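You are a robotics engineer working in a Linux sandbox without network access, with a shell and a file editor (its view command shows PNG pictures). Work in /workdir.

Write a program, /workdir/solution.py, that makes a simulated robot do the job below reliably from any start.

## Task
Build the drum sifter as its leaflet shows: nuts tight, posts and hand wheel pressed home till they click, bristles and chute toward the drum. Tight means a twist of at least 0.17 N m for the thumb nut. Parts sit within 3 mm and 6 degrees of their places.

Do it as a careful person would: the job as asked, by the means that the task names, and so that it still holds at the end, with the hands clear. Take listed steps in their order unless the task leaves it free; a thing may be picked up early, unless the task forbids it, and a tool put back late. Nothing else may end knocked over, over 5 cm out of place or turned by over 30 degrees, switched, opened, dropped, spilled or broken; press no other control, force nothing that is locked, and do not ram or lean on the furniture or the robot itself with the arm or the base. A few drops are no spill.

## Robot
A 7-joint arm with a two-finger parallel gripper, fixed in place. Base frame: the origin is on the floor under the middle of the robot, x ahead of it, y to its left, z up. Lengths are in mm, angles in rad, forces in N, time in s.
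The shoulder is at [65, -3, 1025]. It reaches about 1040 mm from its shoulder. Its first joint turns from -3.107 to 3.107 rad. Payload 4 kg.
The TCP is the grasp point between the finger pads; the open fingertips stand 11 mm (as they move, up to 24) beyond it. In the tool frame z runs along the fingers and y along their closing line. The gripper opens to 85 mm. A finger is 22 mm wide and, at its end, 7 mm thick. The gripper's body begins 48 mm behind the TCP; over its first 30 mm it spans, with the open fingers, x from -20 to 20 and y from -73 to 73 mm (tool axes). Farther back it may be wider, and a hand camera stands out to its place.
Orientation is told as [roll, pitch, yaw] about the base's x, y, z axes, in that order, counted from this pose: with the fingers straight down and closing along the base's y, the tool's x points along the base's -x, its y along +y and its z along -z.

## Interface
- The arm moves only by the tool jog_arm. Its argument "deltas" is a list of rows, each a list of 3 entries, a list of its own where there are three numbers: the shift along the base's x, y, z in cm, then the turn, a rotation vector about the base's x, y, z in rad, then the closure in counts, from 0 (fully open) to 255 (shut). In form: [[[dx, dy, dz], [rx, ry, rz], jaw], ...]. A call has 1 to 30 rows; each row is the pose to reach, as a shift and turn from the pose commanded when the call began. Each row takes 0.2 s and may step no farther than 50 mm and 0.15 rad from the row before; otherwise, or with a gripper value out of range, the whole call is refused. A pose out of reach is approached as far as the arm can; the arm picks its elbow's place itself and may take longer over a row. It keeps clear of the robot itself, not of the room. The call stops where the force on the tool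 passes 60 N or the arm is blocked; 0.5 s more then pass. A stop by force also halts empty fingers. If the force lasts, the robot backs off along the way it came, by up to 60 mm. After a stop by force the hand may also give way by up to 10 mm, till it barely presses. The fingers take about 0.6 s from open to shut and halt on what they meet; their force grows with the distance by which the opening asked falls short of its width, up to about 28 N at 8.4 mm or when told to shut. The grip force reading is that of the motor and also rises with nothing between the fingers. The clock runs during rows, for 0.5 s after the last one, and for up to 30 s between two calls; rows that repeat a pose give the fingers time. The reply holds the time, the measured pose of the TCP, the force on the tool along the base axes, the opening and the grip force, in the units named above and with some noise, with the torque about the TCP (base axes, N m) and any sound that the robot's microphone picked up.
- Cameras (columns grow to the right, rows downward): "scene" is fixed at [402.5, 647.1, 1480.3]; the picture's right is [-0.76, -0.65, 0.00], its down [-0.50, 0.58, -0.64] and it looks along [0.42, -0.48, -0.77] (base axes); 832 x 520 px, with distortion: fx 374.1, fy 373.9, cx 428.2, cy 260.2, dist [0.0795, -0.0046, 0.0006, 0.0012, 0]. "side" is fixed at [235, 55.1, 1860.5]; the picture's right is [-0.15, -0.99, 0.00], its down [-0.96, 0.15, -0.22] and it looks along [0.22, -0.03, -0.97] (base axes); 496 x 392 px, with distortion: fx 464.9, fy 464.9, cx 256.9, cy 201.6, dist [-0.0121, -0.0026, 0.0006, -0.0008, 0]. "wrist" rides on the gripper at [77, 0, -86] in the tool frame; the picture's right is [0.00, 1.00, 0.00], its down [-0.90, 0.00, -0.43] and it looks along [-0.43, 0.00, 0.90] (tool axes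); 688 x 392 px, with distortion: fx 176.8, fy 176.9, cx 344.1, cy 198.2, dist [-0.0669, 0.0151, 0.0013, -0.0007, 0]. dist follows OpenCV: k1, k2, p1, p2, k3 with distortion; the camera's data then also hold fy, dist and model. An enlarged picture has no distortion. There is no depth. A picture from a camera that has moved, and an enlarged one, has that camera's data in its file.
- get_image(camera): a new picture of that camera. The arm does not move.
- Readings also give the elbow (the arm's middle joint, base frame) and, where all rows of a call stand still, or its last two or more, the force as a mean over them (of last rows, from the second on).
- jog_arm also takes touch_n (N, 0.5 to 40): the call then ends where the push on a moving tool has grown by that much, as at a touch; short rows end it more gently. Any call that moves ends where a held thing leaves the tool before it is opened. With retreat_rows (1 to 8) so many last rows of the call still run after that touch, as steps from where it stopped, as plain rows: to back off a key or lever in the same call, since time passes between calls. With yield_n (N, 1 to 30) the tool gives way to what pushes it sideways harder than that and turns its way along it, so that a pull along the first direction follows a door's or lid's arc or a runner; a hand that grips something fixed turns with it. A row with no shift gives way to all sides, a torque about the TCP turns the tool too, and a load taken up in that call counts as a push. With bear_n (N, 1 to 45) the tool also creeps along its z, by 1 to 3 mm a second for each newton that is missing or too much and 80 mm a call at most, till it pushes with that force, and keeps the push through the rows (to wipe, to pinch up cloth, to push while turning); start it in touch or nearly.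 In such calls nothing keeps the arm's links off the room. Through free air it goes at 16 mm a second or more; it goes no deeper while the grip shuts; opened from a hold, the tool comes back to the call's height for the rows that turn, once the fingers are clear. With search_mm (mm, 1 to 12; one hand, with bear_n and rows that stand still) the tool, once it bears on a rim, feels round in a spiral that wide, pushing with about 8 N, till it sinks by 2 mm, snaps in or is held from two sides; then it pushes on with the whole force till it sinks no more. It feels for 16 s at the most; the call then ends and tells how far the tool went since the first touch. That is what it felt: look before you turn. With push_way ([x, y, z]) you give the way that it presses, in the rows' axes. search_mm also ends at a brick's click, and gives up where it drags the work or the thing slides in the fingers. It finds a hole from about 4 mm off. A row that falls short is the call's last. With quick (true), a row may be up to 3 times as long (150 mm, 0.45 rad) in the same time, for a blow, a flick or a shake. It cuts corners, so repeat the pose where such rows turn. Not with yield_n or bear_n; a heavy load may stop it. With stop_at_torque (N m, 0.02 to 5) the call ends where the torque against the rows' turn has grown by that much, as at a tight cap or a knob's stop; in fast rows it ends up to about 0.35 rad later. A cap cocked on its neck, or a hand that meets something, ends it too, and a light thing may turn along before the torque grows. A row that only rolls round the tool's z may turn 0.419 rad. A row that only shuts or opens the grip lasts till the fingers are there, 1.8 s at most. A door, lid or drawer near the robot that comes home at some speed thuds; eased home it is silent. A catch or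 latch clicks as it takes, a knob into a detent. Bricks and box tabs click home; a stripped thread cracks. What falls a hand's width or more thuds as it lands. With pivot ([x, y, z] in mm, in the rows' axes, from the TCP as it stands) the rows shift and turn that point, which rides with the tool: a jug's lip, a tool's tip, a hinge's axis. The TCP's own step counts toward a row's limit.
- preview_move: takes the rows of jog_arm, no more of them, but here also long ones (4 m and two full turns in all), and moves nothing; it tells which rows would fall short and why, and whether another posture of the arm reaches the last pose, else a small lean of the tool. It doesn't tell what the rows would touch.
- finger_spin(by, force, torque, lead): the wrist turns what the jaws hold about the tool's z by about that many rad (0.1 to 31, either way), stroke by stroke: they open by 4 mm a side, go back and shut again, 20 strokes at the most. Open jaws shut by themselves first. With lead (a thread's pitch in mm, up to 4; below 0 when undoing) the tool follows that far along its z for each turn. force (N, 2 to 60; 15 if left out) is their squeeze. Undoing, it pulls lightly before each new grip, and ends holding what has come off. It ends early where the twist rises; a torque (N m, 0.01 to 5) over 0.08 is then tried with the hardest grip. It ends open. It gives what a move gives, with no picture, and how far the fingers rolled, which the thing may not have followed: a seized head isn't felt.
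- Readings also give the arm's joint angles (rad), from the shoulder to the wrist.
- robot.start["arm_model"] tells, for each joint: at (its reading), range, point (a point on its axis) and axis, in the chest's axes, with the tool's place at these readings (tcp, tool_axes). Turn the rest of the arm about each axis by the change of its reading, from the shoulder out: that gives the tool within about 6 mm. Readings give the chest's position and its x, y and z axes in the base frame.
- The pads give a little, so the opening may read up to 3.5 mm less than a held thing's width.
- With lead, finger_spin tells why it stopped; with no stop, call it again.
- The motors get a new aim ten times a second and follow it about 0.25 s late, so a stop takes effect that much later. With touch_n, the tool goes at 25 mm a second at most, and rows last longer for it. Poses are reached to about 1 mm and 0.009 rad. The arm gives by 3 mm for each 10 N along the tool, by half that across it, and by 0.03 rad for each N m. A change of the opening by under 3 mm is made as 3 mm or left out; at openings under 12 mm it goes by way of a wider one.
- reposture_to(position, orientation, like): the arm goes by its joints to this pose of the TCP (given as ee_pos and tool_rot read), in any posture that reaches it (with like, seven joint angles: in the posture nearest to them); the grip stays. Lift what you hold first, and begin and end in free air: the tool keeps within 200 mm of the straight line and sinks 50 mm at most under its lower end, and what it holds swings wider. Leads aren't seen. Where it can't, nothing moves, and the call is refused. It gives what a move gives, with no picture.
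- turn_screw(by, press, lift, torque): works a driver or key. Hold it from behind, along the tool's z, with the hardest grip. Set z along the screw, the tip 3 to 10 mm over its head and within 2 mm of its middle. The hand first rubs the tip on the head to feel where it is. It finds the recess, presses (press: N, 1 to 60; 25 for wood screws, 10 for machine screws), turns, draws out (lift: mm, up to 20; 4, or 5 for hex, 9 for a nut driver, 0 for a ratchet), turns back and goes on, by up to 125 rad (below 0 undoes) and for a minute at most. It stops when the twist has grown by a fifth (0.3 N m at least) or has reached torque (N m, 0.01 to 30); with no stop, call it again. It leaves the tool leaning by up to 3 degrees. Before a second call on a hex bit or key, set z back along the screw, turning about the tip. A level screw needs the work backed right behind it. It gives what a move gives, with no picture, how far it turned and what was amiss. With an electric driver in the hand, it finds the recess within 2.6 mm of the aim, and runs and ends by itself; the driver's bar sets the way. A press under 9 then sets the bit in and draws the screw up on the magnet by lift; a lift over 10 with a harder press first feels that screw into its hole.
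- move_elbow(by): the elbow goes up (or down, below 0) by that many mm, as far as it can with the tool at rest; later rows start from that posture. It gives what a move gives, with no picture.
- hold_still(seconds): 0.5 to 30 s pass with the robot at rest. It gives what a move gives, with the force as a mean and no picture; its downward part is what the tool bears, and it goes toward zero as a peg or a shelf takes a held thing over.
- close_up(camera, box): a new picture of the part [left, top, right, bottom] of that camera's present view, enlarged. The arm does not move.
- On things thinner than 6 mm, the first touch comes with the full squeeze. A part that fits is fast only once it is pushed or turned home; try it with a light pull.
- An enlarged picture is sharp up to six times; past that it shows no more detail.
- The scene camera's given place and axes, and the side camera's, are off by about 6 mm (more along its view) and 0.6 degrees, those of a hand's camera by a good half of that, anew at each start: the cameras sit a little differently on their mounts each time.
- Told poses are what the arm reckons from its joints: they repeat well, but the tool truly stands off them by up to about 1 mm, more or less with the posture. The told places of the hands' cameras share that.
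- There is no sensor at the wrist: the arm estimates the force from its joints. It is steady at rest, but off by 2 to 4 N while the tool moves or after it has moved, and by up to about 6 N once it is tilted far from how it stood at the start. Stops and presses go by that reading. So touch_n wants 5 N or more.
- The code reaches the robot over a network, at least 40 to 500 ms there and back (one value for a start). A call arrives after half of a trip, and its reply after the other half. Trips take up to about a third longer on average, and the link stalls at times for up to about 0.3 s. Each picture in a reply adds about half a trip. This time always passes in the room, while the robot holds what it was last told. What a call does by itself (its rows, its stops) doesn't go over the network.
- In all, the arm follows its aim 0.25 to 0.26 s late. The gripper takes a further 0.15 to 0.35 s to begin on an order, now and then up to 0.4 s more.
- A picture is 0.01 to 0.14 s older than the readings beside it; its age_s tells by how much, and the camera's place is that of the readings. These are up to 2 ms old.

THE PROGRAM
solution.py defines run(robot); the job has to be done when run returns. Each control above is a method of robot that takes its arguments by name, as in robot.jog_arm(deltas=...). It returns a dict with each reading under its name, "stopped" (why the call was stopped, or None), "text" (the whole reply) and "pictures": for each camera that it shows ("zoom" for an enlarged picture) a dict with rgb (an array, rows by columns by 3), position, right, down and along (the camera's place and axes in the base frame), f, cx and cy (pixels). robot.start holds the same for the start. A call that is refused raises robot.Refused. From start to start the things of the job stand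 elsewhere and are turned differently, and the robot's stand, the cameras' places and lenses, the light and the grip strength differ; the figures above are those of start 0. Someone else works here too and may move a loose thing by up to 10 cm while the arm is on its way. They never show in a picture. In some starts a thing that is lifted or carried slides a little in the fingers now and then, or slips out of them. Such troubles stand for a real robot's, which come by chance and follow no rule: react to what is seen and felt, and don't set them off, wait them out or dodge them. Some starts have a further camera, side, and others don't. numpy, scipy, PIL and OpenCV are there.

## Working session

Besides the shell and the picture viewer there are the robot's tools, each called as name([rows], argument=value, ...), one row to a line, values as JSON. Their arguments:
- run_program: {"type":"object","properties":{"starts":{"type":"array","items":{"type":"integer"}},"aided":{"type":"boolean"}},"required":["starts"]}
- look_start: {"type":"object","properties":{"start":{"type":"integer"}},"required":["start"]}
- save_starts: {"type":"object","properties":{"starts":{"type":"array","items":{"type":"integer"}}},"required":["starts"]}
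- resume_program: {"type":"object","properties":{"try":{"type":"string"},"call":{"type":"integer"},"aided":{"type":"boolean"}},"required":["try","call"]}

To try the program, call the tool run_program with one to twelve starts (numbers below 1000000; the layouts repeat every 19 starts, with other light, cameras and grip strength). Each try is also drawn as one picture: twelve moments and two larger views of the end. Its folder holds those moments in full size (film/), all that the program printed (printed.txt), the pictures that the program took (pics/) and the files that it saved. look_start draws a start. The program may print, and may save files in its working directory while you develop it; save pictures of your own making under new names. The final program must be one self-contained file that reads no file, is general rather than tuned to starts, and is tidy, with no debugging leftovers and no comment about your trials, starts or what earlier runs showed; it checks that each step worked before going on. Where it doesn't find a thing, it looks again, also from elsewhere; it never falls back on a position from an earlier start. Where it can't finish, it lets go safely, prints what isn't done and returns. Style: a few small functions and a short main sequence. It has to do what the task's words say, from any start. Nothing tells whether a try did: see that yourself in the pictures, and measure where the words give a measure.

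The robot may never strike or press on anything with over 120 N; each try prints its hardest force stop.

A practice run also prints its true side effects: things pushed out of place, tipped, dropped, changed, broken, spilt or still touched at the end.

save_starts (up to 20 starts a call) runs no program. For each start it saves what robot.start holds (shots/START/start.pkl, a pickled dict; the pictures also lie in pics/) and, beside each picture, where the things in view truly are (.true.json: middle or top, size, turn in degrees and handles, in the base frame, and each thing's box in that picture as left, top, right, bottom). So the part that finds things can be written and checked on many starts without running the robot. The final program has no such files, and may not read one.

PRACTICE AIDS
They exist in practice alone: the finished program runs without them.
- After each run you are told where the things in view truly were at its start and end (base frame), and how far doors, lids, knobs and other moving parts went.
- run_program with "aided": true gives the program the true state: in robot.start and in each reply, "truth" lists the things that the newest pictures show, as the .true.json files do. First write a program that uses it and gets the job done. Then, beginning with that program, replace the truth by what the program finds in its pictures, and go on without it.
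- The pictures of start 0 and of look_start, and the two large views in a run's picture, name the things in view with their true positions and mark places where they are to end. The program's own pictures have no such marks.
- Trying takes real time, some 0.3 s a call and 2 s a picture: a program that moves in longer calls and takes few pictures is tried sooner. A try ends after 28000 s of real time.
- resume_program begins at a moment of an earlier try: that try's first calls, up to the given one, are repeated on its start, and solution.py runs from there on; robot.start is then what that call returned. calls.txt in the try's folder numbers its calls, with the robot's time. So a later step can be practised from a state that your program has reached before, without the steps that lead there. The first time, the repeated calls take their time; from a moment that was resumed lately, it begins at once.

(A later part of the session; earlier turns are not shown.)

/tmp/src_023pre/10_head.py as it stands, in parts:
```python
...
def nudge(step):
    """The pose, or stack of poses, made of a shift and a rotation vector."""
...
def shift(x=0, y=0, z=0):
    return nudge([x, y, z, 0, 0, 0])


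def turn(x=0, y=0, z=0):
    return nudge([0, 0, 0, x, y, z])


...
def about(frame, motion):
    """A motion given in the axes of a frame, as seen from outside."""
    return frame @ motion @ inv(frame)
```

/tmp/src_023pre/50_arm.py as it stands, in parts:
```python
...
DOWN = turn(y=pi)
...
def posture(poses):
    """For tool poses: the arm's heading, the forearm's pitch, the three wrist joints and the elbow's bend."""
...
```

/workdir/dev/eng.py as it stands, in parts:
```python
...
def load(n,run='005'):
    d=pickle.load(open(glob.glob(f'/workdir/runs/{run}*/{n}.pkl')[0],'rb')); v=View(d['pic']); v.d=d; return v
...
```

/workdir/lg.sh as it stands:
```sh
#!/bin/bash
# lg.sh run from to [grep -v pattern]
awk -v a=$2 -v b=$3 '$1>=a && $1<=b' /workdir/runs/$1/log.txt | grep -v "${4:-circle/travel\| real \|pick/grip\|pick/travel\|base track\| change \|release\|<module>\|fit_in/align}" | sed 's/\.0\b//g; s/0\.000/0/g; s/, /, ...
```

```bash
cd /workdir && ./lg.sh 023_start39 0 136 "found\| real " 250 | awk 'NR<4 || NR>20'; echo; ./lg.sh 023_start41 0 110 "found\| real " 250 | awk 'NR<3 || NR>20'
```

```text
    0   . <module>/__init__ [458.4,-33.9,1031.3] F [0,0,0] w 85 q [1.4,0.8,1.7,2.4] 
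    1   . survey/sweep [458,-33.8,1065.4] F [-1,-1,-1.3] w 85 q [1.3,0.8,1.7,2.4] 
    4   . sweep/straighten [458,-33.9,1064.9] F [0.2,-0.6,-1.1] w 85 q [2.3,0.2,1.4,3] out of reach,approached as far as the arm can: row 1
   26   . sweep/straighten [317.6,-41.5,1062.9] F [0.4,-0.4,-1.2] w 85 q [0.5,0.8,2.1,3.1] out of reach,approached as far as the arm can: row 1
   27   . survey/sweep [317.6,-41.5,1062.9] F [0.6,-0.4,-1.2] w 85 q [0.5,0.8,2.1,3.1] out of reach,approached as far as the arm can: row 1 (row 1: joint 6,7 at its end (1 is at the shoulder); short by 19 mm and 0.122 rad)
   28   . sweep/straighten [317.6,-41.5,1062.9] F [0.6,-0.4,-1.2] w 85 q [0.5,0.8,2.1,3.1] out of reach,approached as far as the arm can: row 1
   28   . survey/sweep [317.6,-41.5,1062.9] F [0.5,-0.4,-1.3] w 85 q [0.5,0.8,2.1,3.1] out of reach,approached as far as the arm can: row 1 (row 1: joint 6,7 at its end (1 is at the shoulder); short by 15 mm and 0.122 rad)
   29   . sweep/straighten [317.6,-41.5,1062.9] F [0.6,-0.4,-1.2] w 85 q [0.5,0.8,2.1,3.1] out of reach,approached as far as the arm can: row 1
   30   . survey/sweep [317.8,-41.4,1061.8] F [0.3,-0.5,-1] w 85 q [0.5,0.8,2.1,3.1] out of reach,approached as far as the arm can: row 1 (row 1: joint 6,7 at its end (1 is at the shoulder); short by 14 mm and 0.122 rad)
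   31   . sweep/straighten [317.8,-41.4,1061.9] F [0.1,-0.5,-1] w 85 q [0.5,0.8,2.1,3.1] out of reach,approached as far as the arm can: row 1
   32   . survey/sweep [317.9,-40.1,1061.9] F [0.4,-1.3,-0.6] w 85 q [0.5,0.8,2.1,3.1] out of reach,approached as far as the arm can: row 1 (row 1: joint 6,7 at its end (1 is at the shoulder); short by 13 mm and 0.122 rad)
   33   . sweep/straighten [317.9,-40.1,1062] F [0.4,-1.4,-0.7] w 85 q [0.5,0.8,2.1,3.1] out of reach,approached as far as the arm can: row 1
   34   . survey/sweep [318,-38.6,1060.6] F [0,-2,-1] w 85 q [0.5,0.8,2,3.1] out of reach,approached as far as the arm can: row 1 (row 1: joint 6,7 at its end (1 is at the shoulder); short by 11 mm and 0.122 rad)
   35   . sweep/straighten [318,-38.6,1060.7] F [0,-1.9,-1.1] w 85 q [0.5,0.8,2,3.1] out of reach,approached as far as the arm can: row 1
   35   . survey/sweep [318.2,-37.7,1060.1] F [0.1,-2.4,-0.5] w 85 q [0.5,0.8,2,3.1] out of reach,approached as far as the arm can: row 1 (row 1: joint 6,7 at its end (1 is at the shoulder); short by 11 mm and 0.122 rad)
   36   . sweep/straighten [318.2,-37.9,1060.2] F [0.1,-2.3,-1] w 85 q [0.5,0.8,2,3.1] out of reach,approached as far as the arm can: row 1
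   37   . survey/sweep [318.4,-36.4,1060.3] F [-0.4,-2.1,-0.8] w 85 q [0.5,0.8,2,3.1] out of reach,approached as far as the arm can: row 1 (row 1: joint 6,7 at its end (1 is at the shoulder); short by 12 mm and 0.122 rad)
   38   . sweep/straighten [318.4,-36.5,1060.3] F [-0.4,-2.1,-0.8] w 85 q [0.5,0.8,2,3.1] out of reach,approached as far as the arm can: row 1
   39   . survey/sweep [318.4,-35.6,1059.6] F [-0.1,-1.9,-1.1] w 85 q [0.5,0.8,2,3.1] out of reach,approached as far as the arm can: row 1 (row 1: joint 6,7 at its end (1 is at the shoulder); short by 12 mm and 0.122 rad)
   40   . sweep/straighten [318.4,-35.7,1059.5] F [-0.2,-2,-1.1] w 85 q [0.5,0.8,2,3.1] out of reach,approached as far as the arm can: row 1
   41   . survey/sweep [318.7,-32.8,1058.5] F [-1,-1.3,-0.1] w 85 q [0.5,0.8,2,3.1] out of reach,approached as far as the arm can: row 1 (row 1: joint 6,7 at its end (1 is at the shoulder); short by 12 mm and 0.122 rad)
   42   . sweep/straighten [318.8,-32.7,1058.5] F [-0.9,-1.3,-0.1] w 85 q [0.5,0.8,2,3.1] out of reach,approached as far as the arm can: row 1
   43   . survey/sweep [318.4,-30,1058.7] F [-0.6,-2,-0.6] w 85 q [0.5,0.8,2,3.1] out of reach,approached as far as the arm can: row 1 (row 1: joint 6,7 at its end (1 is at the shoulder); short by 12 mm and 0.105 rad)
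   44   . sweep/straighten [318.4,-30.1,1058.7] F [-0.6,-2.1,-0.7] w 85 q [0.5,0.8,2,3.1] out of reach,approached as far as the arm can: row 1
   44   . survey/sweep [316.7,-25.8,1058] F [-0.2,-2,-1.2] w 85 q [0.5,0.8,2,3.1] out of reach,approached as far as the arm can: row 1 (row 1: joint 6,7 at its end (1 is at the shoulder); short by 12 mm and 0.105 rad)
   45   . sweep/straighten [316.7,-25.9,1057.9] F [-0.2,-2.1,-1.1] w 85 q [0.5,0.8,2,3.1] out of reach,approached as far as the arm can: row 1
   46   . survey/sweep [315.2,-22.3,1057.6] F [-0.2,-1.3,-1.8] w 85 q [0.5,0.8,2.1,3.1] out of reach,approached as far as the arm can: row 1 (row 1: joint 6,7 at its end (1 is at the shoulder); short by 13 mm and 0.105 rad)
   47   . sweep/straighten [315.6,-22.4,1057.4] F [-0.1,-1.2,-1.8] w 85 q [0.5,0.8,2.1,3.1] out of reach,approached as far as the arm can: row 1
   48   . survey/sweep [313.3,-17.8,1056.2] F [-0.1,-1.2,-0.5] w 85 q [0.5,0.8,2,3.1] out of reach,approached as far as the arm can: row 1 (row 1: joint 6,7 at its end (1 is at the shoulder); short by 12 mm and 0.105 rad)
   49   . sweep/straighten [313.4,-17.9,1056.1] F [-0.1,-1.2,-0.5] w 85 q [0.5,0.8,2,3.1] out of reach,approached as far as the arm can: row 1
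   50   . survey/sweep [307.8,-8.4,1055.8] F [0.7,-0.1,-1.2] w 85 q [0.5,0.8,2.1,3.1] out of reach,approached as far as the arm can: row 1 (row 1: joint 6,7 at its end (1 is at the shoulder); short by 7 mm and 0.07 rad)
   51   . sweep/straighten [307.8,-8.5,1055.8] F [0.8,-0.2,-1.2] w 85 q [0.5,0.8,2.1,3.1] out of reach,approached as far as the arm can: row 1
   52   . survey/sweep [301,-0.3,1055.2] F [1.8,-0.2,-1.4] w 85 q [0.4,0.7,2,3.1] out of reach,approached as far as the arm can: row 1 (row 1: joint 6,7 at its end (1 is at the shoulder); short by 7 mm and 0.07 rad)
   52 coarse <0.3 -0.7 2.5 | 0.002 -0.005 0.004> <526.1 197.1 739.2 | -0 -0 -1.568>
   81   . travel/straighten [301.1,-0.4,1055.1] F [1.8,-0.1,-1.3] w 85 q [0.5,0.7,2,3.1] out of reach,approached as far as the arm can: row 1
   82   . circle/travel [316.4,16.2,1045.7] F [0.4,0,-1.7] w 85 q [0.5,0.8,2.1,3.1] out of reach,approached as far as the arm can: row 2 (row 2: joint 6,7 at its end (1 is at the shoulder); short by 12 mm and 0.017 rad)
   83   . travel/straighten [316.3,16.1,1045.8] F [0.4,0,-1.7] w 85 q [0.5,0.8,2,3.1] out of reach,approached as far as the arm can: row 1
   84   . circle/travel [316.7,17.6,1044.8] F [0.4,0.4,-1.7] w 85 q [0.5,0.8,2,3.1] out of reach,approached as far as the arm can: row 2 (row 2: joint 6,7 at its end (1 is at the shoulder); short by 12 mm and 0.122 rad)
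   85   . travel/straighten [316.7,17.5,1044.8] F [0.4,0.4,-1.8] w 85 q [0.5,0.8,2,3.1] out of reach,approached as far as the arm can: row 1
   86   . circle/travel [316,24.7,1041.1] F [-0.1,-0.7,-1] w 85 q [0.5,0.8,2.1,3.1] out of reach,approached as far as the arm can: row 2 (row 2: joint 6,7 at its end (1 is at the shoulder); short by 7 mm and 0.052 rad)
   87   . travel/straighten [316.1,24.7,1041] F [-0.1,-0.5,-1.2] w 85 q [0.5,0.8,2.1,3.1] out of reach,approached as far as the arm can: row 1
   88   . circle/travel [316.8,26.6,1039.1] F [-0.7,-0.8,-1.6] w 85 q [0.5,0.8,2,3.1] out of reach,approached as far as the arm can: row 2 (row 2: joint 6,7 at its end (1 is at the shoulder); short by 24 mm and 0.105 rad)
   89   . travel/straighten [316.8,26.5,1039.4] F [-0.7,-0.6,-1.5] w 85 q [0.5,0.8,2,3.1] out of reach,approached as far as the arm can: row 1
   91   . circle/travel [486.5,99.2,980.2] F [-0.9,-2.2,-0.7] w 85 q [0.8,1.3,1.8,3] 
   93   . travel/straighten [486.3,99.6,980.3] F [-0.9,-1.9,-1.4] w 85 q [0.9,1.2,1.6,3.1] out of reach,approached as far as the arm can: row 1
   94   . circle/travel [483.3,106.6,980.6] F [-1.6,-1.4,-0.3] w 85 q [0.6,1.4,2.1,3.1] out of reach,approached as far as the arm can: row 3 (row 3: joint 6,7 at its end (1 is at the shoulder); short by 4 mm and 0.105 rad)
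   94 fine <2.4 -0.8 1.8 | 0.003 -0.006 0.006> <524.2 195.2 740 | -0 -0 -1.570>
   94 support 0.62
   94 ==== PART long pan <-36 0 18 | 0 0 0>
  125   . travel/straighten [483.3,106.5,980.6] F [-1.6,-1.5,-0.4] w 85 q [0.6,1.4,2.1,3.1] out of reach,approached as far as the arm can: row 1
  127   . circle/travel [423.8,186.7,919.1] F [-0.6,-1.5,-1.3] w 85 q [0.7,1.4,2.1,3.1] out of reach,approached as far as the arm can: row 5 (row 5: joint 6,7 at its end (1 is at the shoulder); short by 22 mm and 0.07 rad)
  128   . travel/straighten [424.1,186.4,919.3] F [-0.5,-1.7,-1.4] w 85 q [0.7,1.4,2.1,3.1] out of reach,approached as far as the arm can: row 1
  129   . circle/travel [422.5,187.2,919.3] F [-0.2,-2.2,-0.9] w 85 q [0.7,1.4,2,3.1] out of reach,approached as far as the arm can: row 2 (row 2: joint 6,7 at its end (1 is at the shoulder); short by 5 mm and 0.122 rad)
  129 offset long pan 171 -17.9 0244
  129 plan 12.8 skew 0 w 3 gc 0 lean [7.6,7.6] q [[0.4,0.3,0.2,2.2],[0.2,0.7,0.1,1.7]]
  132   . pick/grip [422.7,187.1,919.3] F [-0.2,-2.3,-1] w 14.4 q [0.7,1.4,2,3.1] 
  133   . travel/straighten [422.7,187.1,919.3] F [-0.2,-2.2,-1] w 14.4 q [0.7,1.4,2,3.1] out of reach,approached as far as the arm can: row 1
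  134   . pick/travel [420.8,188.2,919.1] F [-0.6,-1.8,-0.8] w 14.4 q [0.7,1.4,2.1,3.1] out of reach,approached as far as the arm can: row 2 (row 2: joint 6,7 at its end (1 is at the shoulder); short by 5 mm and 0.105 rad)
  135   . travel/straighten [420.9,188.1,919.1] F [-0.7,-1.8,-0.8] w 14.4 q [0.7,1.4,2.1,3.1] out of reach,approached as far as the arm can: row 1
  136   . circle/travel [403.2,209.3,902.9] F [-0.6,-1.5,-0.1] w 14.4 q [0.8,1.4,2.1,3.1] out of reach,approached as far as the arm can: row 3 (row 3: joint 6,7 at its end (1 is at the shoulder); short by 29 mm and 0.087 rad)

    0   . <module>/__init__ [473.3,-14.9,1024.9] F [0,0,0] w 85.3 q [1.5,0.8,1.6,2.4] 
    1   . survey/sweep [473.2,-14.7,1065.5] F [2.2,-0.6,-1.6] w 85.3 q [1.5,0.7,1.7,2.4] 
   30   . sweep/straighten [318.5,-41.2,1062.6] F [1.2,-0.8,0.6] w 85.3 q [0.5,0.8,2,3.1] out of reach,approached as far as the arm can: row 1
   31   . survey/sweep [318.5,-41.2,1062.6] F [1.4,-0.8,0.8] w 85.3 q [0.5,0.8,2,3.1] out of reach,approached as far as the arm can: row 1 (row 1: joint 6,7 at its end (1 is at the shoulder); short by 19 mm and 0.122 rad)
   32   . sweep/straighten [318.5,-41.2,1062.6] F [1.5,-0.8,0.8] w 85.3 q [0.5,0.8,2,3.1] out of reach,approached as far as the arm can: row 1
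   33   . survey/sweep [318.5,-41.2,1062.6] F [1.2,-0.7,0.8] w 85.3 q [0.5,0.8,2,3.1] out of reach,approached as far as the arm can: row 1 (row 1: joint 6,7 at its end (1 is at the shoulder); short by 15 mm and 0.122 rad)
   34   . sweep/straighten [318.5,-41.2,1062.6] F [1.2,-0.9,0.7] w 85.3 q [0.5,0.8,2,3.1] out of reach,approached as far as the arm can: row 1
   35   . survey/sweep [317.8,-40.5,1062.5] F [1,-0.3,0.1] w 85.3 q [0.5,0.8,2,3.1] out of reach,approached as far as the arm can: row 1 (row 1: joint 6,7 at its end (1 is at the shoulder); short by 14 mm and 0.122 rad)
   37   . sweep/straighten [317.8,-40.6,1062.5] F [1,-0.2,0.2] w 85.3 q [0.5,0.8,2,3.1] out of reach,approached as far as the arm can: row 1
   38   . survey/sweep [318.5,-40,1061.3] F [1.7,-0.6,-0.4] w 85.3 q [0.5,0.8,2,3.1] out of reach,approached as far as the arm can: row 1 (row 1: joint 6,7 at its end (1 is at the shoulder); short by 13 mm and 0.122 rad)
   39   . sweep/straighten [318.5,-40,1061.4] F [1.8,-0.4,-0.4] w 85.3 q [0.5,0.8,2,3.1] out of reach,approached as far as the arm can: row 1
   40   . survey/sweep [318.6,-38.2,1061.6] F [0.2,-1.3,0.6] w 85.3 q [0.5,0.8,2,3.1] out of reach,approached as far as the arm can: row 1 (row 1: joint 6,7 at its end (1 is at the shoulder); short by 11 mm and 0.122 rad)
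   41   . sweep/straighten [318.6,-38.3,1061.6] F [-0.1,-1.2,0.5] w 85.3 q [0.5,0.8,2,3.1] out of reach,approached as far as the arm can: row 1
   42   . survey/sweep [318.6,-38.3,1060.5] F [0.5,-2.3,0.3] w 85.3 q [0.5,0.8,2,3.1] out of reach,approached as far as the arm can: row 1 (row 1: joint 6,7 at its end (1 is at the shoulder); short by 11 mm and 0.122 rad)
   44   . sweep/straighten [318.6,-38.3,1060.5] F [0.7,-2.5,0.3] w 85.3 q [0.5,0.8,2,3.1] out of reach,approached as far as the arm can: row 1
   45   . survey/sweep [318.8,-36.5,1060.2] F [1.8,-1.5,-0.9] w 85.3 q [0.5,0.8,2,3.1] out of reach,approached as far as the arm can: row 1 (row 1: joint 6,7 at its end (1 is at the shoulder); short by 12 mm and 0.122 rad)
   46   . sweep/straighten [318.8,-36.6,1060.2] F [1.8,-1.7,-0.9] w 85.3 q [0.5,0.8,2,3.1] out of reach,approached as far as the arm can: row 1
   47   . survey/sweep [319,-34.9,1059.3] F [1.9,-1.9,-0.6] w 85.3 q [0.5,0.8,2,3.1] out of reach,approached as far as the arm can: row 1 (row 1: joint 6,7 at its end (1 is at the shoulder); short by 12 mm and 0.122 rad)
   48   . sweep/straighten [319,-34.9,1059.3] F [1.8,-1.6,-0.5] w 85.3 q [0.5,0.8,2,3.1] out of reach,approached as far as the arm can: row 1
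   49   . survey/sweep [319.2,-32.1,1059.3] F [0.8,-1.5,0.3] w 85.3 q [0.5,0.8,2,3.1] out of reach,approached as far as the arm can: row 1 (row 1: joint 6,7 at its end (1 is at the shoulder); short by 12 mm and 0.122 rad)
   51   . sweep/straighten [319.2,-32.1,1059.3] F [0.6,-1.5,0.4] w 85.3 q [0.5,0.8,2,3.1] out of reach,approached as far as the arm can: row 1
   52   . survey/sweep [317.9,-29.4,1058.7] F [1.8,-1.2,-0.3] w 85.3 q [0.5,0.8,2,3.1] out of reach,approached as far as the arm can: row 1 (row 1: joint 6,7 at its end (1 is at the shoulder); short by 12 mm and 0.105 rad)
   53   . sweep/straighten [317.9,-29.5,1058.7] F [1.7,-1.1,-0.1] w 85.3 q [0.5,0.8,2,3.1] out of reach,approached as far as the arm can: row 1
   54   . survey/sweep [318.3,-25.5,1058.3] F [1.9,-1.3,0.1] w 85.3 q [0.5,0.8,2,3.1] out of reach,approached as far as the arm can: row 1 (row 1: joint 6,7 at its end (1 is at the shoulder); short by 12 mm and 0.105 rad)
   55   . sweep/straighten [318.3,-25.6,1058.3] F [2,-1.3,-0.1] w 85.3 q [0.5,0.8,2,3.1] out of reach,approached as far as the arm can: row 1
   56   . survey/sweep [316.1,-21.7,1057.2] F [0.1,-0.8,0.3] w 85.3 q [0.5,0.8,2,3.1] out of reach,approached as far as the arm can: row 1 (row 1: joint 6,7 at its end (1 is at the shoulder); short by 13 mm and 0.105 rad)
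   58   . sweep/straighten [316.1,-21.8,1057.3] F [0.2,-0.7,0.5] w 85.3 q [0.5,0.8,2,3.1] out of reach,approached as far as the arm can: row 1
   59   . survey/sweep [313.5,-16.7,1057.2] F [2.2,-1,-0.5] w 85.3 q [0.5,0.8,2,3.1] out of reach,approached as far as the arm can: row 1 (row 1: joint 6,7 at its end (1 is at the shoulder); short by 12 mm and 0.105 rad)
   60   . sweep/straighten [313.7,-16.8,1057.2] F [2.1,-1,-0.4] w 85.3 q [0.5,0.8,2,3.1] out of reach,approached as far as the arm can: row 1
   61   . survey/sweep [308.4,-8.1,1056.2] F [1.3,-1.5,0.8] w 85.3 q [0.5,0.8,2,3.1] out of reach,approached as far as the arm can: row 1 (row 1: joint 6,7 at its end (1 is at the shoulder); short by 7 mm and 0.07 rad)
   62   . sweep/straighten [308.3,-8.2,1056.1] F [1.2,-1.5,0.7] w 85.3 q [0.5,0.8,2,3.1] out of reach,approached as far as the arm can: row 1
   63   . survey/sweep [301.6,0,1055.9] F [0.8,-0.4,-0.1] w 85.3 q [0.4,0.7,2.1,3.1] out of reach,approached as far as the arm can: row 1 (row 1: joint 6,7 at its end (1 is at the shoulder); short by 7 mm and 0.07 rad)
   63 coarse <-0.5 1.8 2.5 | -0.010 -0.003 0.012> <577.7 139.7 743.2 | -0 -0 -1.577>
   94   . travel/straighten [301.6,0,1055.7] F [0.8,-0.6,-0.3] w 85.3 q [0.4,0.7,2.1,3.1] out of reach,approached as far as the arm can: row 1
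   95   . circle/travel [309.6,7.1,1049.8] F [1.5,-2.7,-0.5] w 85.3 q [0.5,0.8,2,3.1] out of reach,approached as far as the arm can: row 2 (row 2: joint 6,7 at its end (1 is at the shoulder); short by 25 mm and 0.035 rad)
   96   . travel/straighten [309.6,7.1,1049.8] F [1.7,-2.4,-0.8] w 85.3 q [0.5,0.8,2,3.1] out of reach,approached as far as the arm can: row 1
   97   . circle/travel [309.7,8.1,1049.2] F [0.2,-1.3,0.5] w 85.3 q [0.5,0.8,2,3.1] out of reach,approached as far as the arm can: row 2 (row 2: joint 6,7 at its end (1 is at the shoulder); short by 13 mm and 0.122 rad)
   99   . travel/straighten [309.7,8.1,1049.2] F [0.4,-1,0.4] w 85.3 q [0.5,0.8,2,3.1] out of reach,approached as far as the arm can: row 1
  100   . circle/travel [318.8,13.4,1044.1] F [1,-1.9,1] w 85.3 q [0.5,0.8,2.1,3.1] out of reach,approached as far as the arm can: row 2 (row 2: joint 6,7 at its end (1 is at the shoulder); short by 23 mm and 0.052 rad)
  101   . travel/straighten [318.7,13.4,1044.3] F [1.2,-1.9,1] w 85.3 q [0.5,0.8,2.1,3.1] out of reach,approached as far as the arm can: row 1
  102   . circle/travel [319.4,14.4,1044.4] F [0.2,-1.1,0.4] w 85.3 q [0.5,0.8,2.1,3.1] out of reach,approached as far as the arm can: row 2 (row 2: joint 6,7 at its end (1 is at the shoulder); short by 26 mm and 0.122 rad)
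  104   . travel/straighten [319.4,14.4,1044.4] F [0.2,-1.3,0.6] w 85.3 q [0.5,0.8,2.1,3.1] out of reach,approached as far as the arm can: row 1
  105   . circle/travel [318.8,15,1043.2] F [-0.3,-1.5,0.7] w 85.3 q [0.5,0.8,2,3.1] out of reach,approached as far as the arm can: row 2 (row 2: joint 6,7 at its end (1 is at the shoulder); short by 8 mm and 0.105 rad)
  106   . travel/straighten [318.8,15,1043.2] F [-0.5,-1.5,0.7] w 85.3 q [0.5,0.8,2,3.1] out of reach,approached as far as the arm can: row 1
  108   . circle/travel [320.3,16.3,1042.2] F [0.4,-1,-0.1] w 85.3 q [0.5,0.8,2,3.1] out of reach,approached as far as the arm can: row 2 (row 2: joint 6,7 at its end (1 is at the shoulder); short by 32 mm and 0.07 rad)
  108 fine <-0.5 1.5 1.5 | -0.010 -0.004 0.013> <577.1 138.3 745.4 | -0 -0 -1.580>
  108 support 0.678
  108 ==== PART long pan <-36 0 18 | 0 0 0>
```

save_starts(starts=[100,101,102,103,104,105,106,107,108,109,110,111,112,113,114,115,116,117,118,119])

```text
shots/100: start.pkl, pics/000_scene.true.json, pics/000_wrist.true.json, pics/000_side.true.json
shots/101: start.pkl, pics/000_scene.true.json, pics/000_wrist.true.json, pics/000_side.true.json
shots/102: start.pkl, pics/000_scene.true.json, pics/000_wrist.true.json, pics/000_side.true.json
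shots/103: start.pkl, pics/000_scene.true.json, pics/000_wrist.true.json, pics/000_side.true.json
shots/104: start.pkl, pics/000_scene.true.json, pics/000_wrist.true.json, pics/000_side.true.json
shots/105: start.pkl, pics/000_scene.true.json, pics/000_wrist.true.json, pics/000_side.true.json
shots/106: start.pkl, pics/000_scene.true.json, pics/000_wrist.true.json, pics/000_side.true.json
shots/107: start.pkl, pics/000_scene.true.json, pics/000_wrist.true.json, pics/000_side.true.json
shots/108: start.pkl, pics/000_scene.true.json, pics/000_wrist.true.json, pics/000_side.true.json
shots/109: start.pkl, pics/000_scene.true.json, pics/000_wrist.true.json, pics/000_side.true.json
shots/110: start.pkl, pics/000_scene.true.json, pics/000_wrist.true.json, pics/000_side.true.json
shots/111: start.pkl, pics/000_scene.true.json, pics/000_wrist.true.json, pics/000_side.true.json
shots/112: start.pkl, pics/000_scene.true.json, pics/000_wrist.true.json, pics/000_side.true.json
shots/113: start.pkl, pics/000_scene.true.json, pics/000_wrist.true.json, pics/000_side.true.json
shots/114: start.pkl, pics/000_scene.true.json, pics/000_wrist.true.json, pics/000_side.true.json
shots/115: start.pkl, pics/000_scene.true.json, pics/000_wrist.true.json, pics/000_side.true.json
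shots/116: start.pkl, pics/000_scene.true.json, pics/000_wrist.true.json, pics/000_side.true.json
shots/117: start.pkl, pics/000_scene.true.json, pics/000_wrist.true.json, pics/000_side.true.json
shots/118: start.pkl, pics/000_scene.true.json, pics/000_wrist.true.json, pics/000_side.true.json
shots/119: start.pkl, pics/000_scene.true.json, pics/000_wrist.true.json, pics/000_side.true.json
```

```bash
cd /workdir && cat > dev/k2.py <<'E'
from lib import *
for s in list(range(100,120))+[0,3,8]:
    r=pickle.load(open(f'/workdir/shots/{s}/start.pkl','rb')); T=nudge([*r['ee_pos'], *Rotation.from_euler('xyz', r['tool_rot']).as_rotvec()]) @ DOWN
    print(s,np.round(r['ee_pos']),np.round(r['tool_rot'],1),np.round(r['joint angles'],2),'nominal',posture(T[None])[0].round(2))
print(r['arm_model'])
E
cd dev; python3 k2.py | cut -c1-1200; cd ..; for f in runs/0{13,14,20,21,22,23}*/log.txt; do head -1 $f | grep -o "q \[.*" | tr -d '\n'; done
```

```text
100 [ 438.  140. 1090.] [0. 0. 0.] [-0.41  0.42 -1.15  1.44  0.38  1.52  2.41] nominal [ 0.35  1.69 -0.    1.46 -2.79  1.47]
101 [ 190.  408. 1037.] [-0.  0.  0.] [ 1.26  0.3   0.    1.52 -0.    1.32  1.88] nominal [ 1.26  1.83 -0.    1.32 -1.88  1.53]
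102 [ 438.  102. 1073.] [0. 0. 0.] [-0.55  0.41 -1.19  1.52  0.38  1.47  2.49] nominal [ 0.26  1.75 -0.    1.4  -2.88  1.55]
103 [428. 301. 982.] [ 0.  0. -0.] [ 0.55  0.46 -0.2   1.48  0.1   1.21  2.37] nominal [ 0.69  1.94 -0.    1.2  -2.45  1.49]
104 [ 500.   80. 1063.] [0. 0. 0.] [-0.46  0.54 -1.1   1.38  0.48  1.51  2.54] nominal [ 0.18  1.73 -0.    1.41 -2.96  1.4 ]
105 [ 451.   91. 1092.] [ 0.  0. -0.] [-0.56  0.44 -1.22  1.44  0.41  1.54  2.5 ] nominal [ 0.23  1.68 -0.    1.46 -2.91  1.47]
106 [ 416.  195. 1078.] [0. 0. 0.] [ 0.07  0.28 -0.58  1.48  0.15  1.43  2.49] nominal [ 0.5   1.72  0.    1.42 -2.64  1.49]
107 [ 326.  330. 1014.] [0. 0. 0.] [ 0.89  0.31 -0.    1.6   0.    1.24  2.25] nominal [ 0.89  1.91 -0.    1.24 -2.25  1.6 ]
108 [ 486. -243. 1032.] [0. 0. 0.] [-0.15  0.48  0.61  1.34 -0.27  1.4  -2.39] nominal [-0.52  1.77  0.    1.37  2.62  1.32]
109 [ 401.  302. 1056.] [ 0.  0. -0.] [ 0.73  0.35  0.01  1.39 -0.    1.4   2.42] nominal [ 0.72  1.75  0.    1.39 -2.42  1.39]
110 [ 460.   10. 1037.] [ 0.  0. -0.] [-0.82  0.83 -1.71  1.59  0.82  1.66  2.28] nominal [ 0.02  1.85 -0.    1.29 -3.12  1.62]
111 [ 368.  275. 1007.] [0. 0. 0.] [ 0.6   0.3  -0.17  1.64  0.05  1.21  2.36] nominal [ 0.73  1.93 -0.    1.21 -2.41  1.65]
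112 [ 497. -220. 1008.] [-0.  0. -0.] [-0.08  0.5   0.63  1.4  -0.29  1.34 -2.42] nominal [-0.46  1.84 -0.    1.3   2.68  1.39]
113 [ 425.  177. 1062.] [0. 0. 0.] [ 0.    0.29 -0.59  1.52  0.16  1.38  2.53] nominal [ 0.45  1.77 -0.    1.37 -2.69  1.54]
114 [ 538.  -75. 1035.] [0. 0. 0.] [ 0.3   0.49  0.74  1.36 -0.33  1.42 -2.7 ] nominal [-0.16  1.77  0.    1.37  2.99  1.34]
115 [ 438.  140. 1038.] [ 0.  0. -0.] [-0.38  0.42 -1.07  1.58  0.38  1.36  2.41] nominal [ 0.36  1.85 -0.    1.29 -2.78  1.6 ]
116 [ 247.  388. 1034.] [ 0.  0. -0.] [ 1.1   0.31 -0.03  1.53  0.01  1.31  2.01] nominal [ 1.12  1.84  0.    1.3  -2.02  1.53]
117 [ 456.  304. 1031.] [ 0.  0. -0.] [ 0.56  0.48 -0.16  1.29  0.08  1.38  2.43] nominal [ 0.66  1.76 -0.    1.38 -2.48  1.29]
118 [ 258.  380. 1007.] [-0.  0.  0.] [ 1.08  0.32 -0.02  1.6   0.01  1.22  2.05] nominal [ 1.09  1.92 -0.    1.22 -2.05  1.6 ]
119 [ 304.  335. 1052.] [0. 0. 0.] [ 0.95  0.26  0.01  1.54 -0.    1.35  2.21] nominal [ 0.94  1.8  -0.    1.35 -2.2   1.54]
0 [270. 372. 990.] [ 0. -0.  0.] [ 1.04  0.33 -0.02  1.64  0.01  1.17  2.08] nominal [ 1.06  1.97 -0.    1.17 -2.08  1.64]
3 [436. 175. 995.] [0. 0. 0.] [-0.04  0.37 -0.65  1.65  0.24  1.2   2.47] nominal [ 0.44  1.97  0.    1.17 -2.71  1.67]
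8 [ 459.   26. 1032.] [ 0. -0. -0.] [-0.7   0.44 -1.12  1.61  0.41  1.35  2.66] nominal [ 0.07  1.87 -0.    1.27 -3.07  1.63]
{'at': [-0.70267, 0.44227, -1.12469, 1.60727, 0.40806, 1.34774, 2.66267], 'range': [[-3.05433, 3.05433], [-2.19911, 2.19911], [-3.05433, 3.05433], [0.03491, 2.53073], [-3.05433, 3.05433], [-2.04204, 2.04204], [-3.05433, 3.05433]], 'point': [[60.0, 0.0, -128.4], [56.5, -4.1, 0.0], [121.1, -67.2, 190.1], [187.7, -119.9, 382.7], [366.4, -21.4, 339.9], [458.3, 26.0, 316.8], [458.8, 26.3, 149.4]], 'axis': [[0.0, 0.0, 1.0], [0.6462, 0.7632, 0.0], [-0.3267, 0.2766, -0.9038], [-0.3434, 0.8561, 0.3862], [-0.868, -0.4463, 0.2175], [-0.4575, 0.8892, -0.0013], [-0.0039, -0.0006, 1.0]], 'slides': [False, False, False, False, False, False, False], 'tcp': [459.4, 26.4, 7.3], 'tool_axes': [[-1.0, 0.0036, -0.0039], [0.0036, 1.0, 0.0006], [0.0039, 0.0006, -1.0]]}
q [-0.0, 0.0, 1.4, 2.3] q [-0.0, 0.0, 1.4, 2.1] q [0.6, -0.3, 1.4, -2.5] q [0.7, -0.3, 1.3, -2.5] q [-0.2, 0.1, 1.4, 2.4] q [-0.7, 0.2, 1.2, 2.4] q [-1.3, -0.6, 1.7, -2.3] q [-1.1, 0.4, 1.4, 2.6] q [0.0, -0.0, 1.4, 1.9] q [-0.1, 0.0, 1.4, 2.3] q [-0.0, 0.0, 1.4, 2.2] q [-0.1, 0.0, 1.4, 2.0] q [-0.5, 0.3, 1.4, 2.4] q [-0.0, 0.0, 1.4, 2.3] q [0.7, -0.3, 1.3, -2.5] q [0.7, -0.3, 1.3, -2.5] q [-1.1, 0.4, 1.4, 2.6] q [-0.1, 0.0, 1.4, 2.0] q [1.4, 0.8, 1.7, 2.4] q [-0.0, 0.0, 1.4, 1.5] q [1.5, 0.8, 1.6, 2.4] q [0.7, -0.3, 1.4, -2.6] q [-1.4, 0.4, 1.5, 2.4] q [-0.0, 0.0, 1.4, 2.2] head: cannot open 'runs/013*/log.txt' for reading: No such file or directory
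head: cannot open 'runs/014*/log.txt' for reading: No such file or directory
```

```bash
cd /workdir && cat > dev/k3.py <<'E'
from lib import *
r=pickle.load(open(f'/workdir/shots/0/start.pkl','rb')); m=r['arm_model']
def fk(q):
    T=np.eye(4)
    for a,p,ax,x in zip(m['at'],m['point'],m['axis'],q): T=T@about(shift(*p),turn(*np.array(ax)*(x-a)))
    E=np.eye(4); E[:3,:3]=np.array(m['tool_axes']).T; E[:3,3]=m['tcp']; return shift(z=1025)@T@E
print(posture(fk([.2,.4,0,1.4,.5,1.2,.3])[None]))
E
cd dev; python3 k3.py; cd ..; ./lg.sh 023_start40 414 620 "circle/travel\| real \|pick/grip\|base track\|release\|<module>\|straighten\|handle/pick" 170 | head -70
```

```text
[[ 0.203  1.801 -0.5    1.201 -0.297  1.401]]
  414 found drum 188 [0.42,0.46] <373 439.3 852.3 | -0.005 -0.006 -0.782> moved [-0.6,1.3,-2.6] pics [45,46]
  414 offset drum 1.5 0.522 0.00901
  414 ==== PART keeper <120 0 118 | 0 0 0>
  422 found keeper 81.4 [0.69,0.73] <326.7 765.9 739.9 | 0 0 1.478> moved [0.9,0.2,0.1] pics [47,48]
  422 offset keeper 433 -118 0.876
  422 plan 85.7 skew 1 w 18 gc 4 lean [15,15] q [[-0.3,1.6,-1.7,0],[-0,1.5,-0,1]]
  422 plan 82.5 skew 1 w 18 gc 4 lean [15,15] q [[-0.3,1.6,-1.7,0],[0.3,0.7,0.6,1.9]]
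  432   . pick/travel [312.7,757.1,854.2] F [0.9,1.6,0] w 30 q [-0.3,0.5,1.2,1.6] 
  432 found keeper hover [0.72] <325.9 766.7 752.5 | -2.115 2.323 0> moved [-0.8,0.8,0.6] pics [49]
  440   . handle [318.3,763.1,807] F [0.1,-0.4,0.2] w 18.8 q [-0.3,0.5,1.2,1.6] 
  440 goal 2.55
  446   . align/travel [463.4,358,940.9] F [1.1,0.4,-1.1] w 18.8 q [0,0,1.6,0] 
  446 hold 42 0.34/0.51 <-2.5 1 1.2 | 0.210 -0.018 -0.018> pic 51
  446 change <3.1 -4.7 -1.4 | -0.210 0.019 0.013>
  446 goal 2.38
  452   . present/travel [181.2,357.7,807] F [1.2,1.5,-1.4] w 18.8 q [0.2,-0.6,0.7,-1.5] 
  452 hold 0 0.57/0.52 <-0.3 1.7 0.1 | 0.003 0.005 -0.001> pic 52
  454   . align/present [183.1,358.8,791.2] F [1.2,1.3,-1.7] w 18.8 q [0.1,-0.7,0.7,-1.4] 
  454 goal 1e+03
  454 goal 3.34
  456   . present/travel [182.5,358.3,807.1] F [1,2,-0.4] w 18.8 q [0.2,-0.6,0.7,-1.5] 
  456 hold 0 0.58/0.52 <0.2 -0 0 | 0.003 -0.002 -0.003> pic 53
  458   . park/present [182.8,358.7,791.9] F [1.4,0.2,-0.6] w 18.8 q [0.1,-0.7,0.7,-1.4] 
  461   . park/advance [182.8,358.8,772.4] F [0.2,1.3,-0.5] w 18.8 q [0.1,-0.7,0.6,-1.4] stopped in row 16 TOUCH
  461 short 3.34
  472 found keeper 81.4 [0.68,0.72] <173.1 364 752.7 | -3.032 -0.823 -0> moved [0.7,0.1,0.4] pics [54,55]
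  472 offset keeper 286 -117 1.31
  472 plan 9.23 skew 0 w 18 gc 4 lean [0,0] q [[-0,0.4,-0.8,2.1],[0,1.1,-0.1,1.4]]
  478   . pick/travel [172.7,363.9,858.3] F [0.4,0.3,-1.3] w 30 q [-0.5,0.3,0.7,0.5] 
  478 found keeper hover [0.77] <173.7 364.2 752.4 | -3.030 -0.830 -0> moved [0.6,0.3,-0.4] pics [56]
  486   . handle [173.8,364.1,808.8] F [0.1,1.4,-1.6] w 18.1 q [-0.4,0.4,0.6,0.5] 
  486 goal 0.411
  490   . align/travel [297.6,360,942.3] F [0,0.5,-0.3] w 0 q [-0.1,0.1,1,0.5] heard: thud stopped in row 7: the held thing left the tool
  490 LOST keeper <297.6 360.5 752 | -3.139 0.072 -0>
  500 found keeper 81.4 [0.67,0.01] <337.6 357.6 766.8 | -0.246 1.557 0.246> moved [45.7,-1,20.9] pics [57,58]
  512 found keeper 260 [0.54,0.58] <336.8 358 766.8 | -0.250 1.592 0.247> moved [-0.8,0.4,-0.2] pics [59,60,61]
  520 found keeper 81.4 [0.37,0.65] <337.1 358 766.3 | -0.246 1.557 0.246> moved [0.4,-0,-0.4] pics [62,63]
  520 offset keeper 117 -97.6 1.85
  520 plan 1.03e+03 skew 0 w 18 gc 4 lean [90,0] q [[-1.7,1.7,-1,2.1],[-0,1.1,-0.1,1.4]]
  520 plan 220 skew 0 w 80 gc 14 lean [45,45] q [[-2.1,0.8,0.1,2.4],[0.8,1,0.4,1.8]]
  531   . pick/travel [316,351.7,854.1] F [0,0.9,0.6] w 85.1 q [-0.4,1.8,0.9,0.4] 
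  531 found keeper hover [0.73] <336.6 358.4 766.9 | -0.243 1.557 0.243> moved [-0.5,0.3,0.6] pics [64]
  540   . handle [332.4,356.7,812.5] F [0.9,0.9,0.5] w 80 q [-0.4,2,1,0.2] 
  540 goal 168
  548   . present/travel [198.4,360.5,902.6] F [0.7,0.7,-2.7] w 80 q [0.1,-0.5,1.5,-0.6] 
  550   . present/travel [182.1,361.1,793.8] F [1.8,1.3,-2.4] w 80 q [0,-0.8,1.1,-0.4] 
  550 hold 0 0.57/0.55 <0.2 1.1 2 | 0.001 0.027 -0.006> pic 65
  552   . park/present [183.4,361.5,781] F [0.5,0.7,-2] w 80 q [0,-0.8,1.1,-0.4] 
  556   . park/advance [183.5,361.9,761.8] F [1.9,0.6,-1.8] w 80 q [0,-0.8,1.1,-0.3] stopped in row 17 TOUCH
  556 short 3.96
  566 found keeper 81.4 [0.53,0.49] <165.3 366.8 748.7 | 0.204 1.561 -0.204> moved [-0.6,1.2,-1.2] pics [66,67]
  566 offset keeper 288 -115 1.64
  566 plan 1.02e+03 skew 0 w 18 gc 4 lean [90,0] q [[-0.9,1.7,1.4,1.4],[0,1.1,-0.1,1.4]]
  566 plan 187 skew 0 w 80 gc 12 lean [15,15] q [[0.5,0.5,0.9,2],[0.4,0.6,0.7,2]]
  573   . pick/travel [181.3,362.1,845.3] F [0.9,1,-1.8] w 85.1 q [0.1,-0.4,0.8,-0.9] 
  573 found keeper hover [0.69] <164.7 366.3 748.6 | 0.202 1.561 -0.202> moved [-0.7,-0.5,-0.1] pics [68]
  582   . handle [173.3,364.8,796.3] F [2.4,0.7,-0.9] w 80 q [0.1,-0.5,0.6,-0.9] 
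  582 goal 160
  584   . present/travel [176.2,363.5,796.4] F [1.6,0.7,-2.1] w 80 q [0.1,-0.4,0.7,-0.7] 
  584 hold 0 0.70/0.64 <-0.5 0.6 -0.2 | -0 -0.006 -0.002> pic 69
  586   . park/present [175.6,364.6,781] F [1.5,-0.5,-0.6] w 80 q [0.1,-0.4,0.7,-0.7] 
  590   . park/advance [176.3,364.3,761] F [0.3,0.7,-0.5] w 80 q [0,-0.4,0.6,-0.7] stopped in row 16 TOUCH
  590 short 2.69
  600 found keeper 81.4 [0.5,0.56] <166.8 364.6 749 | -0.002 1.571 0.002> moved [0.2,0.9,0.4] pics [70,71]
  600 offset keeper 287 -115 1.72
  600 plan 1.02e+03 skew 0 w 18 gc 4 lean [90,0] q [[-1,1.6,-1.6,1.6],[0,1.1,-0.1,1.4]]
  600 plan 185 skew 0 w 80 gc 10 lean [0,0] q [[0,0.4,-1.9,2.1],[-0,0.4,-1.9,2.1]]
  605   . pick/travel [171.9,364.3,843.9] F [0.7,-1.3,-1.1] w 85.1 q [-0.6,0.5,0.7,1.4] 
  605 found keeper hover [0.78] <166.7 365.1 748.7 | -0.002 1.571 0.002> moved [-0.1,0.5,-0.3] pics [72]
  614   . handle [172.9,365.1,794.4] F [0.6,1.4,-0.9] w 80 q [-0.5,0.6,0.6,1.3] 
```

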